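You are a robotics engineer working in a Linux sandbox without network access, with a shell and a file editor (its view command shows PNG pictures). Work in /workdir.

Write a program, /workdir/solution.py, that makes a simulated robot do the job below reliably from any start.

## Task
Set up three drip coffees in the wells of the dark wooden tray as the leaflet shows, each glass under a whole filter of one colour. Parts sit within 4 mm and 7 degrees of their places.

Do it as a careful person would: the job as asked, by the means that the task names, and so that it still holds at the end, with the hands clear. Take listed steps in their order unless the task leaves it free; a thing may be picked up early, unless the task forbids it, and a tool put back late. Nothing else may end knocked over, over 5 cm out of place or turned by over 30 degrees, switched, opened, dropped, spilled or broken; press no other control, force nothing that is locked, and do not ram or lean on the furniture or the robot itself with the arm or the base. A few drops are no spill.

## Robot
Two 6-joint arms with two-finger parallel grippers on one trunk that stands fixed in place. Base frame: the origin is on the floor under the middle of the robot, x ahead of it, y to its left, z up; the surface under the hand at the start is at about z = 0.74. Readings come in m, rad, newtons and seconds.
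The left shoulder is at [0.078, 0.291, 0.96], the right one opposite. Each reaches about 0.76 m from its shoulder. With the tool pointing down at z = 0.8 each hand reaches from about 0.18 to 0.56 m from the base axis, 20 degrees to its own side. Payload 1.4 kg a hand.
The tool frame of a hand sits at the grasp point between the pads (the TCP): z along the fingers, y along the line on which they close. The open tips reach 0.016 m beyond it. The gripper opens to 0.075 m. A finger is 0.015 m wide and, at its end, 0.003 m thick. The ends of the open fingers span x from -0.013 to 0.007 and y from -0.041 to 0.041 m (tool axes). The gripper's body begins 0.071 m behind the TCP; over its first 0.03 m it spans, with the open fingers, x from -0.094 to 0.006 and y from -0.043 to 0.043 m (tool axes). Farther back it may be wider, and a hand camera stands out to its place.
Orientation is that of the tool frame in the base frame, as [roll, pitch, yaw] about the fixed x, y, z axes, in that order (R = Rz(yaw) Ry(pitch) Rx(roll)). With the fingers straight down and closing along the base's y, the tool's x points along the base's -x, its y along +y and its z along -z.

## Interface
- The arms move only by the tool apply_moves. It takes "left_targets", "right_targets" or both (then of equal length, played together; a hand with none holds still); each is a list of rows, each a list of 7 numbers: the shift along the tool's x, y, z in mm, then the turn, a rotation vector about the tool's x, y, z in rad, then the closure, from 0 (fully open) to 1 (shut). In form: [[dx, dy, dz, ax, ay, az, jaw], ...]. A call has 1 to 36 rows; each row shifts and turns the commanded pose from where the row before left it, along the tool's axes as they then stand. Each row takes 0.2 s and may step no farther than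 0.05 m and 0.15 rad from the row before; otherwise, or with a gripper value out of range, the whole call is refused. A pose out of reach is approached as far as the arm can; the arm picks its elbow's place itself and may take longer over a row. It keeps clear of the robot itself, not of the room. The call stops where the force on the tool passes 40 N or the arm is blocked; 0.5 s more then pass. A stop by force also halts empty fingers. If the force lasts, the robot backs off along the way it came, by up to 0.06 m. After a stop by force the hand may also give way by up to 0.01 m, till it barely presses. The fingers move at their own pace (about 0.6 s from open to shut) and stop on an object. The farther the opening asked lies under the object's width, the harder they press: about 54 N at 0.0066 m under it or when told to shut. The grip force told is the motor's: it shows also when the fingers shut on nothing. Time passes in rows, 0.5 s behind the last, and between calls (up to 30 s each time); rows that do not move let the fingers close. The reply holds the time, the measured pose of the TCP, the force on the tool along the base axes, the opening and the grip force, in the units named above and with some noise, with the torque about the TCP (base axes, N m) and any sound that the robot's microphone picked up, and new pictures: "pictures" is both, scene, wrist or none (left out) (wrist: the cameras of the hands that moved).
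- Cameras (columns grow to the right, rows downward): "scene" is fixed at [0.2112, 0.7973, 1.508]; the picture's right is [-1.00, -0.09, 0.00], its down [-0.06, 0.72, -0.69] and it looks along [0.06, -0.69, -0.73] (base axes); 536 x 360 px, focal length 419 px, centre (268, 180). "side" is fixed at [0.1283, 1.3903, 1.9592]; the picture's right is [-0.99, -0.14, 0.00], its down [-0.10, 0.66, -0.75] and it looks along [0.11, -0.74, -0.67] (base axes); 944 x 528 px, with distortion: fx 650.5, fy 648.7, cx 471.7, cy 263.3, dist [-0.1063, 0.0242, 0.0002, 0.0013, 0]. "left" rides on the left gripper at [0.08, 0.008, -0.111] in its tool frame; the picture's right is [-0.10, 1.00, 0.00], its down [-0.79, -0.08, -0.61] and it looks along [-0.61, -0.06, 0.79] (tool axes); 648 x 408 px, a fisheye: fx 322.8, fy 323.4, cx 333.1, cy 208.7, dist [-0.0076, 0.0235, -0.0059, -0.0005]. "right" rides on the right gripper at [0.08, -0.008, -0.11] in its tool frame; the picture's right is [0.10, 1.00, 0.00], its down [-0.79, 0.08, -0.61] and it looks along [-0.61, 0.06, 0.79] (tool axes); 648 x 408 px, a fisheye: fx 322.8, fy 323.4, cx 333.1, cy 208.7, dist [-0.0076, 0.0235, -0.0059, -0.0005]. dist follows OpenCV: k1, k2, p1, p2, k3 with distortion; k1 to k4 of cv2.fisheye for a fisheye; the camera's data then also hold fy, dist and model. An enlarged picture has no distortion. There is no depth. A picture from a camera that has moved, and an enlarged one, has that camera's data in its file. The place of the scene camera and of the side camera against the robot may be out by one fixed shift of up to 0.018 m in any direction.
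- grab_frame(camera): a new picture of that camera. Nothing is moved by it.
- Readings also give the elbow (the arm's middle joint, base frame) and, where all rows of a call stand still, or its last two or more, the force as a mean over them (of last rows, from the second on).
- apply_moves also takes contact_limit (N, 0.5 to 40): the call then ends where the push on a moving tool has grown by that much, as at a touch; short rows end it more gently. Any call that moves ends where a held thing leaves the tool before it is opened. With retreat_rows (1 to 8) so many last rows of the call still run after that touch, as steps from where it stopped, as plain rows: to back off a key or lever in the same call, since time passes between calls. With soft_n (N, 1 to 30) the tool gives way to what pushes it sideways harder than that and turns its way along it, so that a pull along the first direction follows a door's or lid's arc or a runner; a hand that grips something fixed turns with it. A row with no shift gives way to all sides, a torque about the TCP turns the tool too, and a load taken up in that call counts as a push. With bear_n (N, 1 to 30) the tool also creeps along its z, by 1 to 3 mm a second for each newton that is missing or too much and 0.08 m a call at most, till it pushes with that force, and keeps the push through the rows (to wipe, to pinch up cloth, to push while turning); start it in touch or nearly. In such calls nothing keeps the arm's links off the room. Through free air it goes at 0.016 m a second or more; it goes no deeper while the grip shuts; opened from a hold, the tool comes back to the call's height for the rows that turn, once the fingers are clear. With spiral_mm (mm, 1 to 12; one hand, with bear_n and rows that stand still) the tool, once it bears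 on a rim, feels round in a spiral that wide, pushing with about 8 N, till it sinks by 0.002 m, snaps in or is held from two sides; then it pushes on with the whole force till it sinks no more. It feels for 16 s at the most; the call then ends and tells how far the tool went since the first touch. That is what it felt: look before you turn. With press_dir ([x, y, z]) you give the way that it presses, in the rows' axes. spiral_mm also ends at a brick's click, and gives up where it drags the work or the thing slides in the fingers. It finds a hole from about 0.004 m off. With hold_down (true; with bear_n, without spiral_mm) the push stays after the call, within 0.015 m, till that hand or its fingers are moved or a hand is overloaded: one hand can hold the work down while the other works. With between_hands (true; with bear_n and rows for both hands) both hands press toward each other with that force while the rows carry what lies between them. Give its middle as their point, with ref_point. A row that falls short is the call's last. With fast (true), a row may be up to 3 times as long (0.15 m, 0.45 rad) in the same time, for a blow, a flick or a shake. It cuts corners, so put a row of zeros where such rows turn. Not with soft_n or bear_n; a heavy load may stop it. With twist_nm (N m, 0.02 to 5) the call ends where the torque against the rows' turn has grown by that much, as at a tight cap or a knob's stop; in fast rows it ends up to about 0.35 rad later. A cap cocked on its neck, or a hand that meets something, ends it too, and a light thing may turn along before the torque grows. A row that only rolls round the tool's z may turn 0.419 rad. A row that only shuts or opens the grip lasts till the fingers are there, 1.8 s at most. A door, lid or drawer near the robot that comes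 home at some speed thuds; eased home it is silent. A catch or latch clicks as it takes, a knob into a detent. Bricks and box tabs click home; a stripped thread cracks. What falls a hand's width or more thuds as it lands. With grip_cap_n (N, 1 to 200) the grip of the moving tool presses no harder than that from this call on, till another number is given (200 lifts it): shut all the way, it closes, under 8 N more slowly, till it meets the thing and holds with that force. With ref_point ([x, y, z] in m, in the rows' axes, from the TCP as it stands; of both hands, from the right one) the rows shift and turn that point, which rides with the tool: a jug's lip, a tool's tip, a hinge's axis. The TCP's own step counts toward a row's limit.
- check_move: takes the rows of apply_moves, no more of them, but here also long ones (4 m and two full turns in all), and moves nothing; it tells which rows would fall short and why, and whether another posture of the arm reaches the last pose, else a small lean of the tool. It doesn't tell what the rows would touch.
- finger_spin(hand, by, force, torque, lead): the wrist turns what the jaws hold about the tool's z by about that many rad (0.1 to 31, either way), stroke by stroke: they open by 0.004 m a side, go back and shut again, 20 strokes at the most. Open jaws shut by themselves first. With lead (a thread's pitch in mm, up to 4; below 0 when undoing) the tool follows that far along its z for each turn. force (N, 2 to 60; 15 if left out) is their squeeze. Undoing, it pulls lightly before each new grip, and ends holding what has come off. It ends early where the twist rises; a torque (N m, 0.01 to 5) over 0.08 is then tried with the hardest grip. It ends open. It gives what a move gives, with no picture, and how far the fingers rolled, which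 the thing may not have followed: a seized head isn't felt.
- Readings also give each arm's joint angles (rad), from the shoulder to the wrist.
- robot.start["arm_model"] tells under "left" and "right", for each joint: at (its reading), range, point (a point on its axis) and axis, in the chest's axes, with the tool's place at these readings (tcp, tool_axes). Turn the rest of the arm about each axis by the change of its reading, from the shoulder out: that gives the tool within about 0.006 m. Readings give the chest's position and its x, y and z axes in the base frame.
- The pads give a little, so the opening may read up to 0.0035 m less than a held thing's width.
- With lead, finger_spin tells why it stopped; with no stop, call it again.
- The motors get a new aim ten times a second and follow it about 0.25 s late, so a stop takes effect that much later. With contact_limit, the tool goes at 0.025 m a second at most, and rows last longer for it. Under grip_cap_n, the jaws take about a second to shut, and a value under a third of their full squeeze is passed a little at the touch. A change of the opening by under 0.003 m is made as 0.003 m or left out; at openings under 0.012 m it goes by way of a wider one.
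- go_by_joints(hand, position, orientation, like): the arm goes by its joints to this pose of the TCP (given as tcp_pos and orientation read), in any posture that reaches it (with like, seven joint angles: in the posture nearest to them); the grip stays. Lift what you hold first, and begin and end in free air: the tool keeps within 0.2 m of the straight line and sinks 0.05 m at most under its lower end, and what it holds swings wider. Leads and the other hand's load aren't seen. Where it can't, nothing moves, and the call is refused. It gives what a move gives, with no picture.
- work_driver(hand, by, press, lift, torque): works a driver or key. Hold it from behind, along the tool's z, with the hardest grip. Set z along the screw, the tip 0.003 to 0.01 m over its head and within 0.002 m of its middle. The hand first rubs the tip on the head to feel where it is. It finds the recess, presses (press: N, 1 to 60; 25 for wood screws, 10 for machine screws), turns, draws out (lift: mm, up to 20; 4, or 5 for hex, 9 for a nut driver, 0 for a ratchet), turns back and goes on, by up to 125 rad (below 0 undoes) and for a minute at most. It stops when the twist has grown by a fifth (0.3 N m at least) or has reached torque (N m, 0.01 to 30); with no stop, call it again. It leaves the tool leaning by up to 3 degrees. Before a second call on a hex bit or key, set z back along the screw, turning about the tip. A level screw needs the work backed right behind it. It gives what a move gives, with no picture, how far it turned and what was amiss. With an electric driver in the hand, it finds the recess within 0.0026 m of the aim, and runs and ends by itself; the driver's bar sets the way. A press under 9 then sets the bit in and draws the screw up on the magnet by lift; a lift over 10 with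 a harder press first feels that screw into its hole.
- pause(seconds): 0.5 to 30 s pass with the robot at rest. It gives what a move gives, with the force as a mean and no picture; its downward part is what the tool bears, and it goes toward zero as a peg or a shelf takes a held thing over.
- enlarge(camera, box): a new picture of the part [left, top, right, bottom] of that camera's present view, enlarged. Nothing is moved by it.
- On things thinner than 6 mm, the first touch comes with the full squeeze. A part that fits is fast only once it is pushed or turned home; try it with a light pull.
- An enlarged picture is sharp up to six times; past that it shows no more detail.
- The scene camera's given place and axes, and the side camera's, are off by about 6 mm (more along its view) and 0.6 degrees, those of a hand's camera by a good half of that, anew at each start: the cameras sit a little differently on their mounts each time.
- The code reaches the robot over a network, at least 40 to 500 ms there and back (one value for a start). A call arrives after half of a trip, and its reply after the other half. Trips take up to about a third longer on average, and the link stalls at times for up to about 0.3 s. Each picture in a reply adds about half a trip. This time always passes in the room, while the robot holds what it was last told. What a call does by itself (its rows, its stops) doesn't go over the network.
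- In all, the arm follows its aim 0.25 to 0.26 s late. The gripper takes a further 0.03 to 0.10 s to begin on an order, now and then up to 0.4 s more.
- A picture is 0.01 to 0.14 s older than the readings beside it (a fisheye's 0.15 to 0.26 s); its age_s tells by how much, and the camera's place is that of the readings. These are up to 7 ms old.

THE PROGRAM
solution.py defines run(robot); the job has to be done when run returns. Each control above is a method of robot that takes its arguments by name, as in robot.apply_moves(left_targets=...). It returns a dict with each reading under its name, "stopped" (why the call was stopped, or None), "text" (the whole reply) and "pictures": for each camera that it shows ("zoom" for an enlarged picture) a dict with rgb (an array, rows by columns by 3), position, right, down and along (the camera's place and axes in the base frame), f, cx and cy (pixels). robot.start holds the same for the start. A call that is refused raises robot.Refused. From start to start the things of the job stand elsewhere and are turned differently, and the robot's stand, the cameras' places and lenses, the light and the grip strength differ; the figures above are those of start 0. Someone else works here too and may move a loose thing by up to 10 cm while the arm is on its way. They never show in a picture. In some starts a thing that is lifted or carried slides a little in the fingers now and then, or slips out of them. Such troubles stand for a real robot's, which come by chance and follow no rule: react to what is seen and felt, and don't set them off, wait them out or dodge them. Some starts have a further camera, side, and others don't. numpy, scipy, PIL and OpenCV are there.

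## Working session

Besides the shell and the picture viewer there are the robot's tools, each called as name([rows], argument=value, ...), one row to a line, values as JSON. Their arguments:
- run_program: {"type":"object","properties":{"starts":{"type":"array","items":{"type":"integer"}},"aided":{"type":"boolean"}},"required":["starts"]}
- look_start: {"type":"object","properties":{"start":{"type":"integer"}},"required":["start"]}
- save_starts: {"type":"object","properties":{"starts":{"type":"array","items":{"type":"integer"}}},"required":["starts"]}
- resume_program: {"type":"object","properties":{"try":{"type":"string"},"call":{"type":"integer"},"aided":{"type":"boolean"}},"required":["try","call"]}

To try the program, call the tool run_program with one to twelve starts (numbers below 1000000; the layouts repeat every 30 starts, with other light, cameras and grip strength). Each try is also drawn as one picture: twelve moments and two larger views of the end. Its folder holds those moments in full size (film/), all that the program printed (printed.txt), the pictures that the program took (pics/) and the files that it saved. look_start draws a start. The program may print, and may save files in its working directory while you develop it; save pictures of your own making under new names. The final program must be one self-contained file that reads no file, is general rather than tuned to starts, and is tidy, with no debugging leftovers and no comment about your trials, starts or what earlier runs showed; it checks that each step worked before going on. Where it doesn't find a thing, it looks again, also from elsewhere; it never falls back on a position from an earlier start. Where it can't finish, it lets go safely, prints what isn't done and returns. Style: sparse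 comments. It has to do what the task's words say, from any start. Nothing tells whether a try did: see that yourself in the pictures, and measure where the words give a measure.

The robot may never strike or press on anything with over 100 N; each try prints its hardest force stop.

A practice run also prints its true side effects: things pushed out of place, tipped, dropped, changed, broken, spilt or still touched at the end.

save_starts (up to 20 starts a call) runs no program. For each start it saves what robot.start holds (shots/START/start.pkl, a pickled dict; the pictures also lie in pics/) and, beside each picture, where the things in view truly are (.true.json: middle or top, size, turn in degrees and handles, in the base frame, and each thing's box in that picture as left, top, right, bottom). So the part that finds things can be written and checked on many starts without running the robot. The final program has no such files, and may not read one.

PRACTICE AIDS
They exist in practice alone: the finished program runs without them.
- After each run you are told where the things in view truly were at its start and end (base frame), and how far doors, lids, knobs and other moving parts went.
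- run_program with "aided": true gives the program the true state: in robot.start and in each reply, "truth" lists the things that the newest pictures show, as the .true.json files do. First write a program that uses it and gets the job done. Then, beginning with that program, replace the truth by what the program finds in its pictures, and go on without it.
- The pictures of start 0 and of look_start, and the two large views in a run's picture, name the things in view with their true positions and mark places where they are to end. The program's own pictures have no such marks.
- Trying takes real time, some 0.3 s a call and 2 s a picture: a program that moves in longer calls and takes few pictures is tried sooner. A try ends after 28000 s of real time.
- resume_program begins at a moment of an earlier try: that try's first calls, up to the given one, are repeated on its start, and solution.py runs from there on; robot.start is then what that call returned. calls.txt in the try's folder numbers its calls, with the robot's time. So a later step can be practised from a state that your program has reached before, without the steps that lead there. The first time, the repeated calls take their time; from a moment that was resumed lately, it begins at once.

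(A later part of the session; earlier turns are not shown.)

```bash
cd /workdir && cat src/g_job.py
```

```text
# ---------------------------------------------------------------- the job

SURVEY = [(0.9, 0.36, 0.1), (0.35, 0.26, -0.25), (0.0, 0.36, 0.1), (0.25, 0.45, 0.45), (-0.45, 0.45, 0.45),
          (-0.9, 0.37, 0.1), (-0.7, 0.27, -0.25)]  # outward swing, radius and tilt


class Job:
    TRIES = 10

    def __init__(self, robot):
        self.belief = Belief()
        self.arms = [Arm(robot, name, self.belief) for name in ("left", "right")]
        self.world, self.planner = World(self.belief), None
        self.move, self.placings = None, 0
        self.upset, self.unchecked = False, []

    # -- getting about

    @staticmethod
    def perch(arm, swing, radius, tilt):
        heading = arm.side * swing
        return Pose(np.r_[arm.chain.base[:2] + radius * rot(UP * heading)[:2, 0], 1.0], tool_rot(heading, tilt))

    @staticmethod
    def within_reach(arm, tool):
        out = rot(UP * arm.chain.swing(tool.p))[:, 0]
        tool = Pose(tool.p + out * max(0.15 - flat(tool.p - arm.chain.base), 0), tool.R)
        for _ in range(6):
            tool = Pose(tool.p - out * max(SPARE - arm.solve(tool.p, tool.R)[1], 0), tool.R)
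        return tool

    @staticmethod
    def off_stand(tool, points, most):
        out = tool.out(points)
        level = (out[:, 2] < Stand.top + 0.02) & (np.abs(out[:, 1]) < Stand.side + 0.02)
        return Pose(tool.p + [min((Stand.front + 0.028 - out[level, 0]).max(initial=0), most), 0, 0], tool.R)

    def route(self, arm, start, goal, height):
        """Up, across at this height, and down."""
        turns = [rot(-UP * arm.chain.swing(end.p)) @ end.R for end in (start, goal)]
        turn = rotvec(turns[1] @ turns[0].T)
        path = [start.raised(z - start.p[2]) for z in np.arange(start.p[2] + 0.02, height, 0.02)]
        count = int(max(flat(goal.p - start.p) / 0.025, np.linalg.norm(turn) / 0.1)) + 1
        for share in np.linspace(0, 1, count + 1):
            p = np.r_[(start.p + share * (goal.p - start.p))[:2], height]
            path.append(Pose(p, rot(UP * arm.chain.swing(p)) @ rot(share * turn) @ turns[0]))
        path += [goal.raised(z - goal.p[2]) for z in np.arange(goal.p[2], height, 0.02)[::-1]]
        return [self.within_reach(arm, tool) for tool in path]

    def glide(self, arm, goal):
        """Goes to a pose in free air, no higher than it takes to clear all things."""
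        start = arm.tool
        points = np.vstack(hand_points(arm.opening))
        if arm.load:
            points = np.vstack([points, arm.grip.out(ring(arm.load.shape.radius, 0, 12)[0])])
        posts = self.planner.posts() if self.planner else np.array([[0.4, 0, 1, TABLE + 0.15]])
        lowest = max(start.p[2], goal.p[2])
        for height in lowest + np.arange(0, max(1.03 - lowest, 0.01), 0.015):
            path = self.route(arm, start, goal, height)
            leeway = np.array([min(np.linalg.norm(tool.p - end.p) for end in (start, goal)) for tool in path])
            path = [self.off_stand(tool, points, 0.7 * most) for tool, most in zip(path, leeway)]
            room = clearance(np.array([tool.out(points) for tool in path]), posts)
            if (room > np.minimum(0.024, 0.5 * leeway - 0.01)).all():
                break
        arm.follow(path)

    def park(self, arm):
        if not arm.parked:
            self.glide(arm, self.perch(arm, *SURVEY[0]))
            if arm.adrift:
                arm.anchor()
            arm.parked = True

    def travel(self, arm, goal):
        self.park(self.arms[arm is self.arms[0]])
        self.glide(arm, goal)

    def rise(self, arm, height, step=0.015):
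        arm.straight(self.within_reach(arm, arm.tool.raised(height)), step)

    def lower(self, arm, goal, point, height, leeway):
        """Brings a point of the tool frame to this height over its goal, sinking only while it is in line."""
        target, level, stuck = goal.out(point), None, 0
        for _ in range(70):
            tool = arm.tool
            off = tool.out(point) - target
            left = off[2] - height
            in_line = flat(off) < leeway(off[2]) * (1 + 0.1 * stuck)
            if in_line and left < 0.0008:
                return True
            stuck = stuck + 1 if level is not None and off[2] > level - 0.0005 else 0
            if stuck == 0:
                level = off[2]
            if stuck > 12:
                return False
            sink = min(left, 0.0015 + 0.25 * left, 4 * leeway(off[2])) if in_line or left < 0 else 0.0
            turn = rotvec(goal.R @ tool.R.T)
            R = rot(turn * np.clip(np.linalg.norm(turn) / 0.03, 0.3, 1)) @ tool.R
            arm.nudge(point, Pose(target + UP * (off[2] - sink), R))
        return False

    # -- finding things

    def survey(self):
        shots = []
        for arm in self.arms:
            self.park(arm)
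        for arm in self.arms:
            calibrated = False
            for stop in SURVEY:
                self.travel(arm, self.perch(arm, *stop))
                calibrated = calibrated or arm.calibrate()
                shots.append(arm.shoot())
            if not calibrated:
                raise Trouble(f"the {arm.name} camera does not make out its fingers")
        self.world.take_stock(shots)
        self.hunt(self.world.unsure())
        if not self.world.tray.standing:
            raise Trouble("the tray is not to be found")
        self.planner = Planner(self.world, self.arms)

    def go_over(self, spot, turn=0.0):
        """Takes the handier arm to where its camera has a spot in plain view."""
        arm = min(self.arms, key=lambda arm: flat(spot - arm.chain.base) + 0.05 * arm.parked)
        tilt = np.interp(flat(spot - arm.chain.base), [0.15, 0.4, 0.7], [-0.3, 0.1, 0.5])
        heading = arm.chain.swing(spot) + turn
        back = rot(UP * heading)[:, 0] * (0.02 + (1.04 - spot[2]) * tilt)
        self.travel(arm, Pose(np.r_[(spot - back)[:2], 0.97], tool_rot(heading, tilt)))
        return arm

    def hunt(self, parts):
        """Looks for these things, first about where they were and then all over the table."""
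        spots = [part.pose.p if part.standing else part.last_seen for part in parts]
        spots = [np.r_[spot[:2], TABLE] for spot in spots if spot is not None]
        grid = [np.array([x, y, TABLE]) for y in np.linspace(0.5, -0.5, 5) for x in (0.27, 0.48, 0.68)]
        if spots:
            grid.sort(key=lambda p: flat(p - spots[0]))
        for spot, turn in [(spot, turn) for turn in (0.0, 0.7, -0.7) for spot in spots] + [(p, 0.0) for p in grid]:
            if all(part.sure for part in parts):
                return
            self.world.digest(self.go_over(spot, turn).shoot(), search=True)
            for part in parts:
                if part.standing and part.merit > 0 and not part.sure:
                    self.world.digest(self.go_over(part.pose.p, turn - 0.3).shoot(), search=True)
        for part in parts:
            part.standing = part.standing and part.merit > 0

    def close_look(self, arm, part, p, skip=None):
        """Takes in a near picture of what the hand holds and of a part's place."""
        around = [arm.tool.into(p + ring(part.shape.radius + 0.018, z, 12)[0]) for z in (-0.02, part.shape.height)]
        if arm.load:
            around += [arm.grip.out(ring(part.shape.radius + 0.008, z, 12)[0]) for z in (0, part.shape.height)]
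        shot = arm.shoot(np.vstack(around))
        if arm.load:
            self.check_grip(shot)
        return (shot, *self.world.digest(shot, skip=skip))

    def take_out(self, part):
        if part.slot is not None:
            self.planner.stacks[part.slot].remove(part)
        part.standing, part.slot, part.last_seen = False, None, part.pose.p

    def inspect(self, arm, part):
        """Looks whether the top part of a coffee sits in its place; if not, it no longer counts as set."""
        seat = self.planner.seat(part.slot, part.kind)
        for turn in (None, 0.5, -0.5):
            if arm is None or turn:
                arm = self.go_over(seat, turn or 0.0)
            shot, view, _ = self.close_look(arm, part, seat, skip=part)
            fits = [self.world.track(view, shot, part, slack) for slack in ((0.0015, 0.03), (0.005, 0.15))]
            if not any(fits):
                continue
            fit = max(filter(None, fits), key=lambda fit: fit.quality + 0.04 * (fit is fits[0]))
            off, sight = fit.pose.p - seat, unit(seat - view.camera.p)
            if lean(fit.pose.R[:, 2]) < 0.06 and np.linalg.norm(off - 0.6 * sight * (off @ sight)) < 0.0035:
                if part.kind != "press":
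                    self.world.absorb(view, shot, part, fit)
                return True
            if turn and fit.quality > 0.5:
                self.take_out(part)
                part.lay(fit.pose)
                return False
        self.take_out(part)
        return False

    # -- handling

    def check_grip(self, shot):
        """Measures how the part sits in the fingers."""
        arm = shot.arm
        if arm.empty:
            raise Trouble(f"the {arm.load} has left the fingers")
        view = View(shot.picture, None)
        self.world.aim_view(view, shot, arm.load, (arm.tool @ arm.grip).p)
        about = np.eye(6)
        about[:3, 3:] = -skew(arm.tool.R @ arm.grip.p)
        fits = [view.fit(arm.load.shape, arm.tool @ arm.grip, about @ spread([shift] * 3, [turn] * 3) @ about.T)
                for shift, turn in ((0.0015, 0.03), (0.004, 0.12), (0.008, 0.3))]
        fit = max(fits, key=lambda fit: fit.quality + 0.03 * (fit is fits[0]) if fit and fit.share > 0.2 else 0)
        if fit and fit.quality > 0.42:
            arm.grip = arm.tool.inv() @ fit.pose
        return fit

    def pick(self, move):
        """Takes hold of the part, unless things are not where the plan has them."""
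        arm, part, handling = move.arm, move.part, HANDLING[move.part.kind]
        top = part.shape.height - handling.tips

        def goal(height=0.0):
            tool = Pose(*grasp_at(part.kind, part.pose, move.pick, move.tilt))
            return self.within_reach(arm, tool.raised(height)) if height else tool

        arm.open_to(handling.opening)
        planned = {thing: thing.pose.p for thing in self.world.standing()}
        self.travel(arm, goal(top + HOVER))
        part.loosen(0.002)
        self.world.digest(arm.shoot(), search=True)
        if any(flat(thing.pose.p - p) > 0.012 for thing, p in planned.items()):
            return
        for height in (top + 0.015, top * 0.5 + 0.008):
            arm.straight(goal(height))
            part.loosen(0.001)
            if part not in self.close_look(arm, part, part.pose.p)[2]:
                self.take_out(part)
                self.rise(arm, top + HOVER - height)
                return
        if not self.lower(arm, goal(), np.zeros(3), 0.0, lambda height: 0.001 + 0.1 * max(height, 0)):
            raise Trouble(f"the fingers do not get down to the {part}")
        arm.open_to(0.0, grip_cap_n=20)
        self.take_out(part)
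        if abs(arm.opening - handling.width) > 0.005:
            raise Trouble(f"the fingers have missed the {part}")
        arm.load, arm.grip = part, arm.tool.inv() @ part.pose
        arm.grip.p[1] -= arm.grip.out(UP * (handling.tips + handling.touch))[1]
        self.rise(arm, 0.02 + handling.depth * (part.pose.p[2] > TABLE + 0.05))
        self.check_grip(arm.shoot(arm.grip.out(np.vstack(
            [ring(part.shape.radius + 0.012, z, 12)[0] for z in (0, part.shape.height)]))))

    def place(self, move):
        """Sets the held part into its coffee or onto the table; it keeps hold of one that does not go in."""
        arm, part, handling = move.arm, move.part, HANDLING[move.part.kind]
        bearer = None if move.slot is None else self.planner.bearer(move.slot, part.kind)
        depth = handling.depth if bearer else 0.0

        def seat():
            return self.planner.seat(move.slot, part.kind) if bearer else move.spot

        def goal():
            R = tool_rot(move.place, move.tilt)
            R = levelled(R @ arm.grip.R[:, 2]) @ R
            return Pose(seat() - R @ arm.grip.p, R)

        def leeway(height):
            if not bearer:
                return 0.003
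            return 0.0014 if height < depth - 0.002 else 0.0007 + 0.15 * max(height - depth - 0.002, 0)

        self.travel(arm, goal().raised(depth + HOVER))
        if bearer:
            bearer.loosen(0.001)
        seen = self.close_look(arm, part, seat())[2]
        arm.straight(self.within_reach(arm, goal().raised(depth + 0.018)))
        seen += self.close_look(arm, part, seat())[2]
        if bearer and bearer not in seen:
            before = seat()
            if bearer not in self.world.digest(arm.shoot(), search=True)[1] or flat(seat() - before) > 0.008:
                raise Trouble(f"the {bearer} is not seen where it was")
        self.lower(arm, goal(), arm.grip.p, depth + 0.006, leeway)
        self.close_look(arm, part, seat())
        self.lower(arm, goal(), arm.grip.p, 0.0, leeway)
        self.close_look(arm, part, seat())
        held = arm.tool @ arm.grip
        if bearer and (held.p[2] > seat()[2] + 0.003 or flat(held.p - seat()) > 0.0035 or lean(held.R[:, 2]) > 0.07):
            self.rise(arm, max(seat()[2] + depth + 0.02 - held.p[2], 0.01), 0.008)
            return
        arm.open_to(handling.width + 0.013)
        arm.load = None
        part.put(seat(), 0.002)
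        if bearer:
            part.slot = move.slot
            self.planner.stacks[move.slot].append(part)
        self.rise(arm, part.shape.height - handling.tips + 0.025, 0.008)
        if bearer:
            self.inspect(arm, part)

    def recover(self):
        """Gets the hands clear after trouble, and has the coffees looked over."""
        self.upset, self.unchecked = False, [0, 1, 2]
        for arm in self.arms:
            if arm.load:
                arm.open_to(0.0)
                if arm.empty:
                    arm.load.last_seen, arm.load = arm.tool.p, None
            if not arm.parked:
                if not arm.load:
                    arm.open_to(max(arm.opening + 0.012, 0.036))
                self.rise(arm, 0.035)
                arm.anchor()

    # -- the order of things

    def tasks(self):
        """The (part, slot) pairs of the lowest layer that is still to be done."""
        for level, kind in enumerate(KINDS):
            tasks = [(part, slot) for part in self.world.parts
                     if part.kind == kind and part.slot is None and part.tries < self.TRIES
                     for slot in self.planner.slots_for(part) if len(self.planner.stacks[slot]) == level]
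            if tasks:
                return tasks
        return []

    def step(self):
        """Does the next thing that is due; False once there is none."""
        lost = [part for part in self.world.parts if not part.standing and part.tries < self.TRIES]
        if self.upset:
            self.recover()
        elif self.move and self.move.arm.load:
            self.placings += 1
            self.place(self.move if self.placings < 4 else self.planner.set_down(self.move))
        elif self.unchecked:
            stack = self.planner.stacks[self.unchecked[-1]]
            if not stack or self.inspect(None, stack[-1]):
                self.unchecked.pop()
        elif lost:
            self.hunt(lost)
            for part in lost:
                part.tries += 0 if part.standing else 5
        elif self.tasks():
            tasks = self.tasks()
            self.move, self.placings = self.planner.choose(tasks), 0
            if self.move.part:
                self.move.part.tries += 1
                self.pick(self.move)
            else:
                self.move = None
                for part in {part for part, _ in tasks}:
                    part.tries += 4
                    self.take_out(part)
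        elif self.move:
            self.move, self.unchecked = None, [0, 1, 2]
        else:
            return False
        return True

    def build(self):
        for _ in range(200):
            try:
                if not self.step():
                    return
            except Trouble as trouble:
                print("Trouble:", trouble)
                self.upset = True

    def finish(self):
        for arm in self.arms:
            with suppress(Trouble):
                self.park(arm)
        undone = [str(part) for part in self.world.parts if part.slot is None]
        print("Not in place: " + ", ".join(undone) if undone else "The three coffees are set up.")


def run(robot):
    job = Job(robot)
    try:
        job.survey()
        job.build()
    except Trouble as trouble:
        print("Stopped:", trouble)
    job.finish()
```

```bash
cd /workdir && cat src/c_vision.py
```

```text
# ---------------------------------------------------------------- pictures

TONES = np.array([[0.2, 0.2, 0.2], [1.2, -1.2, 0.0], [0.0, -1.0, 1.0]], np.float32)


def sample(image, uv):
    uv = uv.astype(np.float32)
    return cv2.remap(image, uv[..., 0], uv[..., 1], cv2.INTER_LINEAR, borderMode=cv2.BORDER_REPLICATE)


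def camera_of(picture):
    u, _, v = np.linalg.svd(np.array([picture["right"], picture["down"], picture["along"]]).T)
    return Pose(np.array(picture["position"], float), u @ v)


@dataclass
class Fit:
    """A pose that matches the picture; `grasp` @ (true - pose) is noise of unit size."""
    pose: Pose
    grasp: np.ndarray
    quality: float
    share: float

    @property
    def merit(self):
        return self.quality * self.share


class View:
    """An undistorted picture, its camera, and what stands in the way as (shape, pose)."""

    def __init__(self, picture, camera, blockers=()):
        self.camera, self.blockers = camera, list(blockers)
        self.f, self.centre = picture["f"], np.array([picture["cx"], picture["cy"]]) - 0.5
        self.rgb = cv2.GaussianBlur(picture["rgb"].astype(np.float32), (0, 0), 0.8)
        self.size = np.array(self.rgb.shape[1::-1])
        self.tones = self.rgb @ TONES.T
        self.light = cv2.GaussianBlur(self.rgb.mean(2), (0, 0), 2) + 20

    def pixels(self, points):
        q = self.camera.into(points)
        return self.centre + self.f * q[..., :2] / np.maximum(q[..., 2:], 1e-3)

    def framed(self, points, margin=5):
        uv = self.pixels(points)
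        return (uv > margin).all(-1) & (uv < self.size - 1 - margin).all(-1)

    def shows(self, points):
        shown = self.framed(points)
        for shape, pose in self.blockers:
            if shown.any():
                shown[shown] = ~shape.hides(pose.into(points[shown]), pose.into(self.camera.p))
        return shown

    def outline(self, shape, pose):
        """The edge points in view, their normals, how they move with the pose, and their share of all."""
        local, along = shape.edges(pose.into(self.camera.p))
        points = pose.out(local)
        shown = self.shows(points)
        points, along = points[shown], along[shown] @ pose.R.T
        uv = self.pixels(points)
        normal = unit(self.pixels(points + along * 1e-4) - uv)[:, ::-1] * [1, -1]
        q = self.camera.into(points)
        shift = (np.c_[normal, -(normal * q[:, :2]).sum(1) / q[:, 2]] * self.f / q[:, 2:]) @ self.camera.R.T
        return uv, normal, np.c_[shift, np.cross(points - pose.p, shift)], shown.mean()

    def steps(self, uv, normal, reach):
        """Place and strength of the colour steps along each normal, on a half-pixel grid."""
        s = np.arange(-reach - 1, reach + 1.25, 0.5)
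        at = uv[:, None] + s[:, None] * normal[:, None]
        side = normal[:, None, ::-1] * [1.5, -1.5]
        tones = sum(sample(self.tones, at + k * side) for k in (-1, 0, 1)) / 3
        slope = np.linalg.norm(tones[:, 2:] - tones[:, :-2], axis=2)
        a, b, c = slope[:, :-2], slope[:, 1:-1], slope[:, 2:]
        peak = (b >= a) & (b > c)
        contrast = (b / sample(self.light, at[:, 2:-2])) ** 2
        place = s[2:-2] + peak * 0.25 * (a - c) / np.minimum(a - 2 * b + c, -1e-6)
        return place, peak * contrast / (contrast + 0.035 ** 2)

    def nearest_steps(self, uv, normal, sigma):
        place, strength = self.steps(uv, normal, np.ceil(2.5 * sigma))
        weight = strength * np.exp(-0.5 * (place / sigma) ** 2)
        best = np.arange(len(uv)), weight.argmax(1)
        return place[best], weight[best]

    def search(self, uv, normal, motion, prior, off):
        """The change of pose, within the prior, that lays most of the outline on colour steps."""
        rng = np.random.default_rng(len(uv))
        reach = int(np.clip(3 * np.sqrt(((motion @ prior) * motion).sum(1).max()), 6, 45))
        strength = self.steps(uv, normal, reach)[1].astype(np.float32)
        stiff = np.linalg.inv(prior)
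        tries = np.vstack([np.zeros(6), rng.normal(size=(2000, 6)) @ np.linalg.cholesky(prior).T * 1.3 - off])
        for sigma in np.geomspace(max(reach / 6, 1.5), 0.7, 6):
            near = np.minimum(cv2.GaussianBlur(strength, (0, 1), 2 * sigma) * 5 * sigma, 1.0)
            near = np.pad(near - 0.6 * cv2.blur(near, (int(16 * sigma) | 1, 1)), ((0, 0), (1, 1)))
            cell = np.clip(2 * (tries @ motion.T + reach) + 1.5, 0, near.shape[1] - 1).astype(int)
            strain = (((tries + off) @ stiff) * (tries + off)).sum(1)
            best = tries[np.argsort(0.004 * strain - near[np.arange(len(uv)), cell].mean(1))[:24]]
            scatter = np.linalg.cholesky(np.linalg.inv(motion.T @ motion * 4 / (len(uv) * sigma ** 2) + 4 * stiff))
            tries = np.vstack([best, np.repeat(best, 40, 0) + rng.normal(size=(960, 6)) @ scatter.T])
        return best[0]

    def fit(self, shape, guess, prior):
        pose = guess
        for sigma in (None, None, 1.2, 1.0, 1.0):
            uv, normal, motion, share = self.outline(shape, pose)
            if len(uv) < 20:
                return None
            if sigma is None:
                pose = pose.moved(self.search(uv, normal, motion, prior, pose - guess))
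                continue
            gap, weight = self.nearest_steps(uv, normal, sigma)
            info, stiff = motion.T @ (motion * weight[:, None]), np.linalg.inv(prior)
            loose = 0.05 * stiff
            pose = pose.moved(np.linalg.solve(info + loose, motion.T @ (weight * gap) - loose @ (pose - guess)))
        values, vectors = np.linalg.eigh(info)
        return Fit(pose, (vectors * np.sqrt(np.maximum(values, 0))).T, weight.mean(), share)

    def paint(self, points):
        points = points[self.shows(points)]
        return sample(self.rgb, self.pixels(points)[None])[0] if len(points) > 5 else np.zeros((0, 3))

    @cached_property
    def wood(self):
        """The colour of the table top, which all other colours are measured against."""
        rgb = self.paint(np.mgrid[0.2:0.7:0.013, -0.55:0.55:0.013, TABLE:1].reshape(3, -1).T)
        rgb = rgb[:max(len(rgb) * 2 // 3, 20)]  # the far part may be behind the leaflet
        return np.median(rgb[rgb.sum(1) >= np.median(rgb.sum(1))], 0) if len(rgb) > 10 else None

    def shades(self, points):
        """Lightness, greenness and blueness at the points in view."""
        rgb = self.paint(points)
        red, green, blue = np.log((rgb + 12) / (self.wood + 12)).T
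        return rgb.sum(1) / self.wood.sum(), green - red, blue - red

    def circles(self, level, cell=2 * MM):
        """Level circles as (centre, radius), as they would lie at this height; the clearest first."""
        x, y = np.meshgrid(np.arange(0.08, 0.92, cell), np.arange(-0.72, 0.72, cell), indexing="ij")
        ground = np.dstack([x, y, level + 0 * x])
        seen = self.framed(ground) & (np.linalg.norm(ground - self.camera.p, axis=2) < self.f / 500)
        if seen.sum() < 1000:
            return []
        left, top, width, height = cv2.boundingRect(seen.astype(np.uint8))
        ground, seen = ground[top:top + height, left:left + width], seen[top:top + height, left:left + width]
        uv = self.pixels(ground)
        tones, light = sample(self.tones, uv), sample(self.light, uv)
        gx, gy = (cv2.Scharr(tones, -1, *d) / (32 * light[..., None]) for d in ((1, 0), (0, 1)))
        scale = seen / ((gx * gx + gy * gy).sum(2) + 0.025 ** 2)
        fields = [(f.sum(2) * scale).astype(np.float32) for f in (gx * gx - gy * gy, 2 * gx * gy)]
        radii, scores = np.geomspace(0.021, 0.05, 22), []
        for radius in radii / cell:
            v, u = np.mgrid[-27:28, -27:28]
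            band = np.exp(-0.5 * ((np.hypot(u, v) - radius) / 0.6) ** 2)
            turn = band / band.sum() * np.exp(2j * np.arctan2(v, u))
            scores.append(sum(cv2.filter2D(f, -1, k, borderType=cv2.BORDER_CONSTANT)
                              for f, k in zip(fields, (turn.real, turn.imag))))
        scores = np.array(scores)
        peaks = np.argwhere((scores > 0.2) & (scores == maximum_filter(scores, (5, 7, 7))))
        peaks = sorted(map(tuple, peaks), key=lambda peak: -scores[peak])[:24]
        return [(ground[i, j], radii[k]) for k, i, j in peaks]


PATCHES = {  # rings in mm on a part's body, and on what is dark in it
    "glass": ([(8, 20.5), (16, 20.5)], []),
    "plate": ([(36, 8.3), (27, 8), (15, 2)], []),
    "chamber": ([(27.9, 15), (27.9, 30), (27.9, 45), (28, 56.3)], [(8, 56), (16, 56)]),
    "press": ([(12, 2), (19, 2)], []),
    "lid": ([(17, 10), (25, 8.8)], [(3, 28), (7.5, 22)])}
UNCLEAR = "unclear"


def colour_of(view, kind, pose):
    """The colour of a part of this kind at this pose, or None if the picture there is unlike it."""
    def shades(rings):
        points = np.vstack([ring(r * MM, z * MM, 32)[0] for r, z in rings])
        return view.shades(pose.out(points[~behind_turned(SHAPES[kind].body, points, pose.into(view.camera.p))]))

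    if view.wood is None:
        return UNCLEAR
    body, core = PATCHES[kind]
    (light, green, blue), inner = shades(body), shades(core or body)[0]
    if min(len(light), len(inner)) < 6:
        return UNCLEAR
    if kind == "glass":
        return "clear" if np.median(light) > 0.98 and np.median(blue) > 0.03 else None
    if (np.median(light) < 0.2 or kind == "chamber" and np.median(inner) > 0.27
            or kind == "lid" and np.percentile(inner, 20) > 0.7 * np.median(light)):
        return None
    return "blue" if np.mean(blue > 0.35) > 0.3 else "red" if np.mean(green < 0.2 * blue - 0.17) > 0.35 else "gold"


def on_wood(view, kind, pose):
    """Whether the table shows round a part; it does not round a picture on the leaflet."""
    points = np.vstack([ring(SHAPES[kind].radius + gap, 0, 32)[0] for gap in (0.012, 0.024)])
    light, green, blue = view.shades(pose.out(points[~SHAPES[kind].hides(points, pose.into(view.camera.p))]))
    return np.sum((light > 0.5) & (np.abs(green) < 0.15) & (np.abs(blue) < 0.22)) >= 0.3 * len(light)
```

```bash
cd /workdir && cat src/e_world.py; cat dev/harness.py; cat dev/lib.py; cat dev/brief.sh
```

```text
# ---------------------------------------------------------------- what is where

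RAIL = 0.024
MARKS = {"glass": [(29.3, 77), (24.5, 20)], "plate": [(41, 8), (31, 15.4)], "chamber": [(26.5, 56), (29.5, 56)],
         "press": [(24.5, 3)], "lid": [(31, 7)], "tray": [(27.3, 18)]}  # the clearest circles, in mm
CLEAR = {"glass": 0.57, "plate": 0.66, "chamber": 0.68, "press": 0.66, "lid": 0.7, "tray": 0.6}  # a find's least quality


class Part:
    def __init__(self, belief, kind, colour):
        self.belief, self.kind, self.colour, self.shape = belief, kind, colour, SHAPES[kind]
        self.index = belief.add(np.zeros(4))
        self.standing = False  # its place is known and no hand holds it
        self.slot = None  # which coffee it has become part of
        self.merit, self.sightings = 0.0, 0  # how clearly and how often it has been seen there
        self.slant = np.eye(3)
        self.tries, self.last_seen = 0, None

    def __str__(self):
        return f"{self.colour} {self.kind}"

    def pose_in(self, x):
        return Pose(x[self.index[:3]], self.slant @ rot(UP * x[self.index[3]]))

    @property
    def pose(self):
        return self.pose_in(self.belief.x)

    @property
    def askew(self):
        return self.slant[2, 2] < 1

    @property
    def sure(self):
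        return self.standing and self.merit > 0 and self.sightings > 1

    def put(self, p, sigma, yaw=0.0):
        turns = self.kind == "tray"
        self.belief.forget(self.index, [*p, yaw * turns], [sigma, sigma, 0.0003, 0.2 * turns])
        self.standing, self.slant = True, np.eye(3)

    def lay(self, pose):
        """Notes a pose that is not upright."""
        self.belief.forget(self.index, [*pose.p, 0], [0.005, 0.005, 0.005, 0])
        self.standing, self.slant = True, levelled(pose.R[:, 2]).T

    def loosen(self, sigma):
        self.belief.P[self.index[:2], self.index[:2]] += sigma ** 2


class World:
    def __init__(self, belief):
        self.belief = belief
        self.tray = Part(belief, "tray", "wooden")
        self.parts = [Part(belief, kind, "clear" if kind == "glass" else colour)
                      for kind in KINDS for colour in COLOURS]
        self.blank = belief.x.copy(), belief.P.copy()

    def standing(self):
        return [part for part in [self.tray] + self.parts if part.standing]

    def unsure(self):
        return [part for part in [self.tray] + self.parts if not part.sure]

    def start_over(self):
        self.belief.x, self.belief.P = map(np.copy, self.blank)
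        for part in self.standing():
            part.standing = False

    def take_stock(self, shots):
        """Finds the things in the survey's pictures; the richest go first, as they pin down the arms' errors best."""
        def richness(shot):
            self.start_over()
            return len(self.digest(shot, search=True)[1])

        shots = sorted(shots, key=richness, reverse=True)
        for first in (0, 2, 4, 1):
            self.start_over()
            for shot in shots[first:] + shots[:first]:
                self.digest(shot, search=True)
            if len(self.unsure()) < 5:
                return

    def aim_view(self, view, shot, subject=None, centre=None):
        """Sets the view's camera as now believed, and all that may hide the subject."""
        arm = shot.arm
        tool = arm.tool_at(shot.angles, self.belief.x)
        view.camera = tool @ arm.mount
        view.blockers = [(Fingers(shot.opening), tool), (Stand, upright([0, 0, 0]))]
        if arm.load not in (None, subject):
            view.blockers.append((arm.load.shape, tool @ arm.grip))
        if centre is not None:
            sight = unit(centre - view.camera.p)
            for part in self.standing():
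                pose = part.pose
                miss = np.linalg.norm(np.cross(pose.p - view.camera.p, sight))
                if part is not subject and miss < part.shape.radius + subject.shape.radius + 0.06:
                    view.blockers.append((part.shape, pose))

    def misfit(self, shot, part, seen):
        arm = shot.arm
        return (lambda x: arm.tool_at(shot.angles, x) @ arm.mount @ seen - part.pose_in(x)), np.r_[arm.index, part.index]

    def track(self, view, shot, part, slack=(0.001, 0.02)):
        """Fits a part about where it is believed to be."""
        pose = part.pose
        self.aim_view(view, shot, part, pose.p)
        _, H = self.belief.slope(*self.misfit(shot, part, view.camera.inv() @ pose), self.belief.x)
        fit = view.fit(part.shape, pose, H @ self.belief.P @ H.T + spread(np.repeat(slack, 3)))
        least = 0.33 if part.kind == "lid" and part.slot is not None else 0.45  # a seated lid has faint edges
        return fit if fit and fit.share > part.shape.least and fit.quality > least else None

    def absorb(self, view, shot, part, fit, limit=30):
        sight = fit.pose.p - view.camera.p
        doubt = 0.002 + 0.25 * np.linalg.norm(sight) / (view.f * min(part.shape.radius, 0.25 * fit.share))
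        floor = block_diag(np.outer(sight, sight) * doubt ** 2 + spread([0.0002] * 3),
                           spread([0.004 + doubt + 0.1 * part.askew] * 3))
        noise = 1.5 ** 2 * np.eye(6) + fit.grasp @ floor @ fit.grasp.T
        if not self.belief.update(*self.misfit(shot, part, view.camera.inv() @ fit.pose), fit.grasp, noise, limit):
            return False
        if part.askew:
            part.slant = levelled(fit.pose.R[:, 2]).T
        part.merit, part.sightings = max(part.merit, fit.merit), part.sightings + 1
        return True

    def in_sight(self, view, shot, part):
        """What share of a part's outline the view should show."""
        pose = part.pose
        self.aim_view(view, shot)
        reach = np.linalg.norm(pose.p - view.camera.p)
        if view.f / reach < 600 or not view.framed(pose.p, -view.f * part.shape.radius / reach):
            return 0.0
        self.aim_view(view, shot, part, pose.p)
        return view.outline(part.shape, pose)[3]

    def looks_right(self, view, part, fit):
        """In a wide picture, a loose part has to match in colour too unless its outline leaves no doubt."""
        loose = part is not self.tray and part.slot is None and not part.askew
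        if not loose or view.f > 600 or fit.share < 0.6 or part.sure and fit.quality > CLEAR[part.kind]:
            return True
        return colour_of(view, part.kind, fit.pose) in (part.colour, UNCLEAR)

    def digest(self, shot, search=False, skip=None):
        """Takes in a picture; gives its view and the things that it confirms."""
        shot.arm.arrive(shot.angles)
        view = View(shot.picture, None)
        self.aim_view(view, shot)
        confirmed, doubted = [], []
        for part in sorted(self.standing(), key=lambda part: np.linalg.norm(part.pose.p - view.camera.p)):
            sunk = part.kind == "press" and part.slot is not None
            share = 0.0 if part is skip or sunk else self.in_sight(view, shot, part)
            if share > 1.2 * part.shape.least:
                fit = self.track(view, shot, part, (0.002, 0.05) if part.askew else (0.001, 0.02))
                if fit and self.looks_right(view, part, fit) and self.absorb(view, shot, part, fit):
                    confirmed.append(part)
                elif share > 0.7:
                    doubted.append(part)
        for part in doubted:
            part.merit = 0.0
        if search:
            self.search(view, shot, confirmed)
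        self.aim_view(view, shot)
        return view, confirmed

    def guesses(self, view, shot):
        """What each circle in the picture could be, as (kind, pose, prior)."""
        self.aim_view(view, shot)
        eye, level = view.camera.p, TABLE + 0.02
        arm = shot.arm
        _, H = self.belief.slope(lambda x: arm.tool_at(shot.angles, x) @ arm.mount - view.camera, arm.index,
                                 self.belief.x)
        turn = (H @ self.belief.P @ H.T)[3:, 3:]
        for centre, radius in view.circles(level):
            row = np.r_[UP, np.cross(centre - eye, UP)] @ H
            slack = 0.012 + 2.5 * np.sqrt(row @ self.belief.P @ row)
            for kind, marks in MARKS.items():
                for r, z in np.array(marks) * MM:
                    p = eye + (centre - eye) * r / radius - UP * z
                    if -slack < p[2] - TABLE < slack + RAIL * (kind != "tray") and lean(eye - p) < 1.2:
                        sight = (p - eye) * 0.03
                        prior = block_diag(np.outer(sight, sight) + spread([0.0015] * 3), turn + spread([0.02] * 3))
                        yield kind, upright(p), prior

    def search(self, view, shot, confirmed):
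        """Looks all over a picture for the things that it has not confirmed."""
        found, wells = [], []
        for kind, guess, prior in self.guesses(view, shot):
            if kind == "tray":
                wells.append((guess, prior))
            elif not self.covered(view, guess.p + UP * SHAPES[kind].height / 2, confirmed):
                fit = colour_of(view, kind, guess) and view.fit(SHAPES[kind], guess, prior)
                colour = fit and fit.share > 0.6 and fit.quality > CLEAR[kind] and colour_of(view, kind, fit.pose)
                if colour and colour != UNCLEAR and (self.on_tray(fit.pose.p) or on_wood(view, kind, fit.pose)):
                    found.append((kind, colour, fit))
        for well, prior in wells if self.tray not in confirmed else ():
            for other, _ in wells:
                step = other.p - well.p
                if abs(flat(step) / Tray.pitch - 1) < 0.12 and abs(step[1]) > abs(step[0]):
                    guess = upright(well.p, np.arctan2(step[1], step[0]) % np.pi)
                    fit = view.fit(self.tray.shape, guess, prior + spread([0] * 5, 0.03))
                    if fit and fit.share > 0.55 and fit.quality > CLEAR["tray"]:
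                        found.append(("tray", self.tray.colour, fit))
        camera = view.camera
        for kind, colour, fit in sorted(found, key=lambda entry: (entry[0] != "plate", -entry[2].quality)):
            self.aim_view(view, shot)
            fit.pose = view.camera @ camera.inv() @ fit.pose
            if kind == "tray" or not self.covered(view, fit.pose.p + UP * SHAPES[kind].height / 2, confirmed):
                part = self.identify(kind, colour, fit, confirmed)
                if part and self.settle(view, shot, part, fit):
                    confirmed.append(part)

    @staticmethod
    def covered(view, point, parts):
        return any(part.kind != "tray" and np.linalg.norm(np.cross(
            part.pose.p + UP * part.shape.height / 2 - view.camera.p, unit(point - view.camera.p))) < 0.022
            for part in parts)

    def identify(self, kind, colour, fit, confirmed):
        """Which thing a new sighting is: one that stood about there, or one that is not where it was."""
        alike = [part for part in [self.tray] + self.parts if (part.kind, part.colour) == (kind, colour)
                 and part.slot is None and part not in confirmed]
        alike.sort(key=lambda part: flat(part.pose.p - fit.pose.p))
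        near = [part for part in alike if part.standing and flat(part.pose.p - fit.pose.p) < 0.04]
        lost = [part for part in alike if not part.standing or part.merit == 0]
        weak = [part for part in alike if part.merit + 0.1 < fit.merit]
        return next(iter(near + lost + weak), None)

    def on_tray(self, p):
        return self.tray.standing and (np.abs(self.tray.pose.into(p)[:2]) < Tray.half).all()

    def settle(self, view, shot, part, fit):
        """Stands a part where it was seen, on what bears it there, unless something clearer stands there."""
        rivals = [other for other in self.parts if other.standing and part not in (other, self.tray)
                  and flat(other.pose.p - fit.pose.p) < max(other.shape.radius, part.shape.radius)]
        if any(other.slot is not None or other.merit > fit.merit + 0.2 * ((part.kind == "plate") - (other.kind == "plate"))
               for other in rivals):
            return False
        before = self.belief.x.copy(), self.belief.P.copy(), dict(vars(part))
        levels = [RAIL, 0.0] if part.kind == "plate" else [0.0]
        if part is not self.tray and self.on_tray(fit.pose.p):
            in_well = abs((self.tray.pose.into(fit.pose.p)[0] / Tray.pitch + 0.5) % 1 - 0.5) * Tray.pitch < 0.006
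            levels = [Tray.floor, Tray.height] if in_well else [Tray.height]
        for level in levels:
            part.put([*fit.pose.p[:2], TABLE + level], 0.1, np.arctan2(fit.pose.R[1, 0], fit.pose.R[0, 0]))
            part.merit, part.sightings = 0.0, 0
            if self.absorb(view, shot, part, fit, 20):
                for other in rivals:
                    other.standing = False
                return True
        self.belief.x, self.belief.P = before[:2]
        vars(part).update(before[2])
        return False


# ---- dev harness (not part of the program)
import pickle, time, traceback
LOG=open('log.txt','w',buffering=1); SHOTS=[]; TR={}; ROWS=[]
np.set_printoptions(precision=1,suppress=True,linewidth=200,floatmode='fixed')
def log(*a): _print('%4d %5.0f'%(Spy.n,Spy.t),*a,file=LOG)
class Spy:
    n=0; t=0; truth=[]
    def __init__(s,r): s.r=r; s.start=r.start; s.Refused=r.Refused
    def __getattr__(s,k):
        def f(**a):
            rep=getattr(s.r,k)(**a); Spy.n+=1; Spy.t=rep.get('time_s',Spy.t); Spy.last=rep
            if k=='enlarge': Spy.truth=rep.get('truth') or []
            if rep.get('stopped'): log('STOPPED',rep['stopped'])
            for l in rep['text'].split('\n'):
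                if 'sound' in l.lower() or 'hear' in l.lower(): log('SOUND',l)
            return rep
        return f
def true_of(part,p):
    c=[t for t in Spy.truth if t['name'].split()[-1]==part.kind and t['name'].split()[0] in('coffee',part.colour)]
    if not c: return None
    t=min(c,key=lambda t:flat(np.array(t['centre'])-p)); return np.array([*t['centre'][:2],t['foot_top_z'][0]]),t['tilt']
def wrap(cls,name,before=None,after=None):
    f=getattr(cls,name)
    def g(*a,**k):
        n=Spy.n
        if before: before(*a,**k)
        r=f(*a,**k)
        if after: g.calls=Spy.n-n; after(r,g.calls,*a,**k)
        return r
    setattr(cls,name,g)
def a_digest(r,n,W,shot,search=False,skip=None):
    view,conf=r; arm=shot.arm
    SHOTS.append(dict(n=getattr(shot,'n',Spy.n),pic={k:v for k,v in shot.picture.items() if k!='rgb'},cam=(view.camera.p,view.camera.R),mount=(arm.mount.p,arm.mount.R),op=shot.opening,hand=arm.name,angles=shot.angles,search=search,
        parts=[(p.kind,p.colour,p.pose.p,p.pose.R,p in conf,p.slot) for p in W.standing()],load=arm.load and (arm.load.kind,arm.load.colour,arm.grip.p,arm.grip.R),truth=Spy.truth))
    log('  look',len(SHOTS)-1,arm.name[0],'f%d'%view.f,' '.join(p.colour[0]+p.kind[:2] for p in conf))
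wrap(World,'digest',after=a_digest)
def a_track(r,n,W,view,shot,part,slack=None):
    if slack or np.linalg.norm(part.pose.p-view.camera.p)<.24 and Job.on: log('     fit',part.colour[0]+part.kind[:2],r and 'q%.2f s%.2f d%s lean%.1f'%(r.quality,r.share,(r.pose.p-part.pose.p)*1e3,np.degrees(lean(r.pose.R[:,2]))))
Job.on=False
wrap(World,'track',after=a_track)
def b_pick(J,m): Job.on=True; log('PICK',m.part,m.arm.name,'tilt %.1f cost %.1f'%(m.tilt,m.cost),'slot',m.slot,'spot',m.spot)
wrap(Job,'pick',before=b_pick,after=lambda r,n,J,m:log(' picked',bool(m.arm.load),'open %.1f'%(m.arm.opening*1e3)))
wrap(Job,'lower',after=lambda r,n,J,arm,goal,point,h,lee:log('  lower',r,n,'off',(arm.tool.out(point)-goal.out(point))*1e3,'turn',np.degrees(rotvec(arm.tool.R@goal.R.T)),'spare %.0f'%(1e3*arm.solve(goal.p,goal.R)[1]),'F',np.array(Spy.last.get(arm.name+'_wrist_force',0.))))
def a_grip(r,n,J,shot):
    arm=shot.arm; w=arm.tool@arm.grip; log('     grip',r and 'q%.2f'%r.quality,arm.grip.p*1e3,'lean %.1f'%np.degrees(lean(w.R[:,2])),'axis',np.degrees(arm.grip.R[:2,2]))
wrap(Job,'check_grip',after=a_grip)
def a_place(r,n,J,m):
    t=true_of(m.part,m.part.pose.p); s=''
    if m.arm.load: return log(' KEPT HOLD')
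    if t and m.slot is not None:
        b=J.planner.bearer(m.slot,m.part.kind)
        if b is not J.world.tray: u=true_of(b,b.pose.p); s='true rel %s est rel %s'%(u and (t[0]-u[0])*1e3,(m.part.pose.p-b.pose.p)*1e3)
    log(' placed',m.part,'truth',t and (t[0]*1e3,t[1]),s)
wrap(Job,'place',after=a_place)
wrap(Job,'inspect',after=lambda r,n,J,arm,p:(not r or n>2 and arm) and log(' INSPECT',p,r,n,'askew' if p.askew else ''))
wrap(Job,'hunt',before=lambda J,ps:ps and log('HUNT',*ps),after=lambda r,n,J,ps:ps and log(' hunted',n,*[(str(p),p.sure,p.pose.p*1e3) for p in ps]))
wrap(Job,'recover',before=lambda J:log('RECOVER'))
_print=print
def print(*a,**k):
    _print(*a,**k)
    if not k: log('PRINT',*a)
wrap(Arm,'shoot',after=lambda r,n,a,around=None:setattr(r,'n',Spy.n))
wrap(Arm,'calibrate',after=lambda r,n,a:log('calibrate',a.name,r,a.mount.p*1e3))
def a_survey(r,n,J):
    for a in J.arms: e=J.belief.x[a.index]; log(a.name,'dq',np.degrees(e[:6]),'tool',e[6:9]*1e3,np.degrees(e[9:12]),'base',e[12:15]*1e3)
    log('unsure',*J.world.unsure())
wrap(Job,'survey',after=a_survey)
def verdict(robot):
    T=robot.grab_frame(camera='scene').get('truth') or []
    tray=[t for t in T if 'tray' in t['name']]
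    if not tray: return 'no truth'
    a=np.radians(tray[0]['yaw'])%np.pi; bad=[]; worst=0
    for slot,c in enumerate(COLOURS):
        w=np.array(tray[0]['centre'][:2])+(1-slot)*.115*np.array([np.cos(a),np.sin(a)])
        for k,z in zip(KINDS,(.751,.823,.831,.853,.881)):
            c_=[t for t in T if t['name'].split()[-1]==k and t['name'].split()[0] in('coffee',c)]
            if not c_: bad.append(c+' '+k+' unseen'); continue
            t=min(c_,key=lambda t:flat(np.array(t['centre'][:2])-w)); d=flat(np.array(t['centre'][:2])-w); worst=max(worst,d)
            if d>.0039 or t['tilt']>3 or abs(t['foot_top_z'][0]-z)>.0025: bad.append('%s %s d%.0f t%d z%.3f'%(c,k,d*1e3,t['tilt'],t['foot_top_z'][0]))
    return 'VERDICT %s worst %.1f'%(bad[:4] or 'ok',worst*1e3)
_run=run
def run(robot):
    t=time.time()
    try: _run(Spy(robot))
    except Exception: log(traceback.format_exc()); print('CRASH',traceback.format_exc()[-400:])
    print(verdict(robot))
    pickle.dump((SHOTS,ROWS),open('shots.pkl','wb')); print('calls',Spy.n,'sim',Spy.t,'real %.0f'%(time.time()-t))
import sys,glob
sys.path.insert(0,'/workdir')
from tools import *
for _f in sorted(glob.glob('/workdir/src/*.py')): exec(compile(open(_f).read(),_f,'exec'))
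np.set_printoptions(precision=2,suppress=True,linewidth=170)
def draw(v,objs,k=1,im=None,col=(0,255,0)):
    if im is None: im=cv2.resize(v.rgb[:,:,::-1].astype(np.uint8),None,fx=k,fy=k,interpolation=cv2.INTER_CUBIC)
    for s,p in objs:
        for u in v.outline(s,p)[0]: cv2.circle(im,tuple(map(int,(u+.5)*k*16-8)),12,col,-1,cv2.LINE_AA,4)
    return im
def load(run):
    f=glob.glob(f'/workdir/runs/{run}*/shots.pkl') if '_' in run else glob.glob('/workdir/runs/%s_start%s/shots.pkl'%tuple(run.split('.')))
    S,R=pickle.load(open(f[0],'rb'))
    d=f[0][:-9]; F=sorted(glob.glob(d+'pics/*_zoom.png'),key=lambda x:int(x.split('/')[-1].split('_')[0]))
    N=[int(l.split()[0]) for l in open(d+'calls.txt') if 'enlarge' in l]; M=dict(zip(N,F))
    for s in S: s['file']=M.get(s['n'])
    return S,R
def view_of(s):
    v=View(dict(s['pic'],rgb=cv2.imread(s['file'])[:,:,::-1]),Pose(*s['cam'])); s['tool']=v.camera@Pose(*s['mount']).inv()
    v.blockers=[(Fingers(s['op']),s['tool'])]; return v
#!/bin/sh
# brief.sh RUN START [from-line count]
grep -h -v "  look\|     fit\|     grip\|lower True" /workdir/runs/$1_start$2/log.txt | sed -e 's/array//g' -e 's/  */ /g' | cut -c1-${W:-160} | tail -n +${3:-1} | head -${4:-40}
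```

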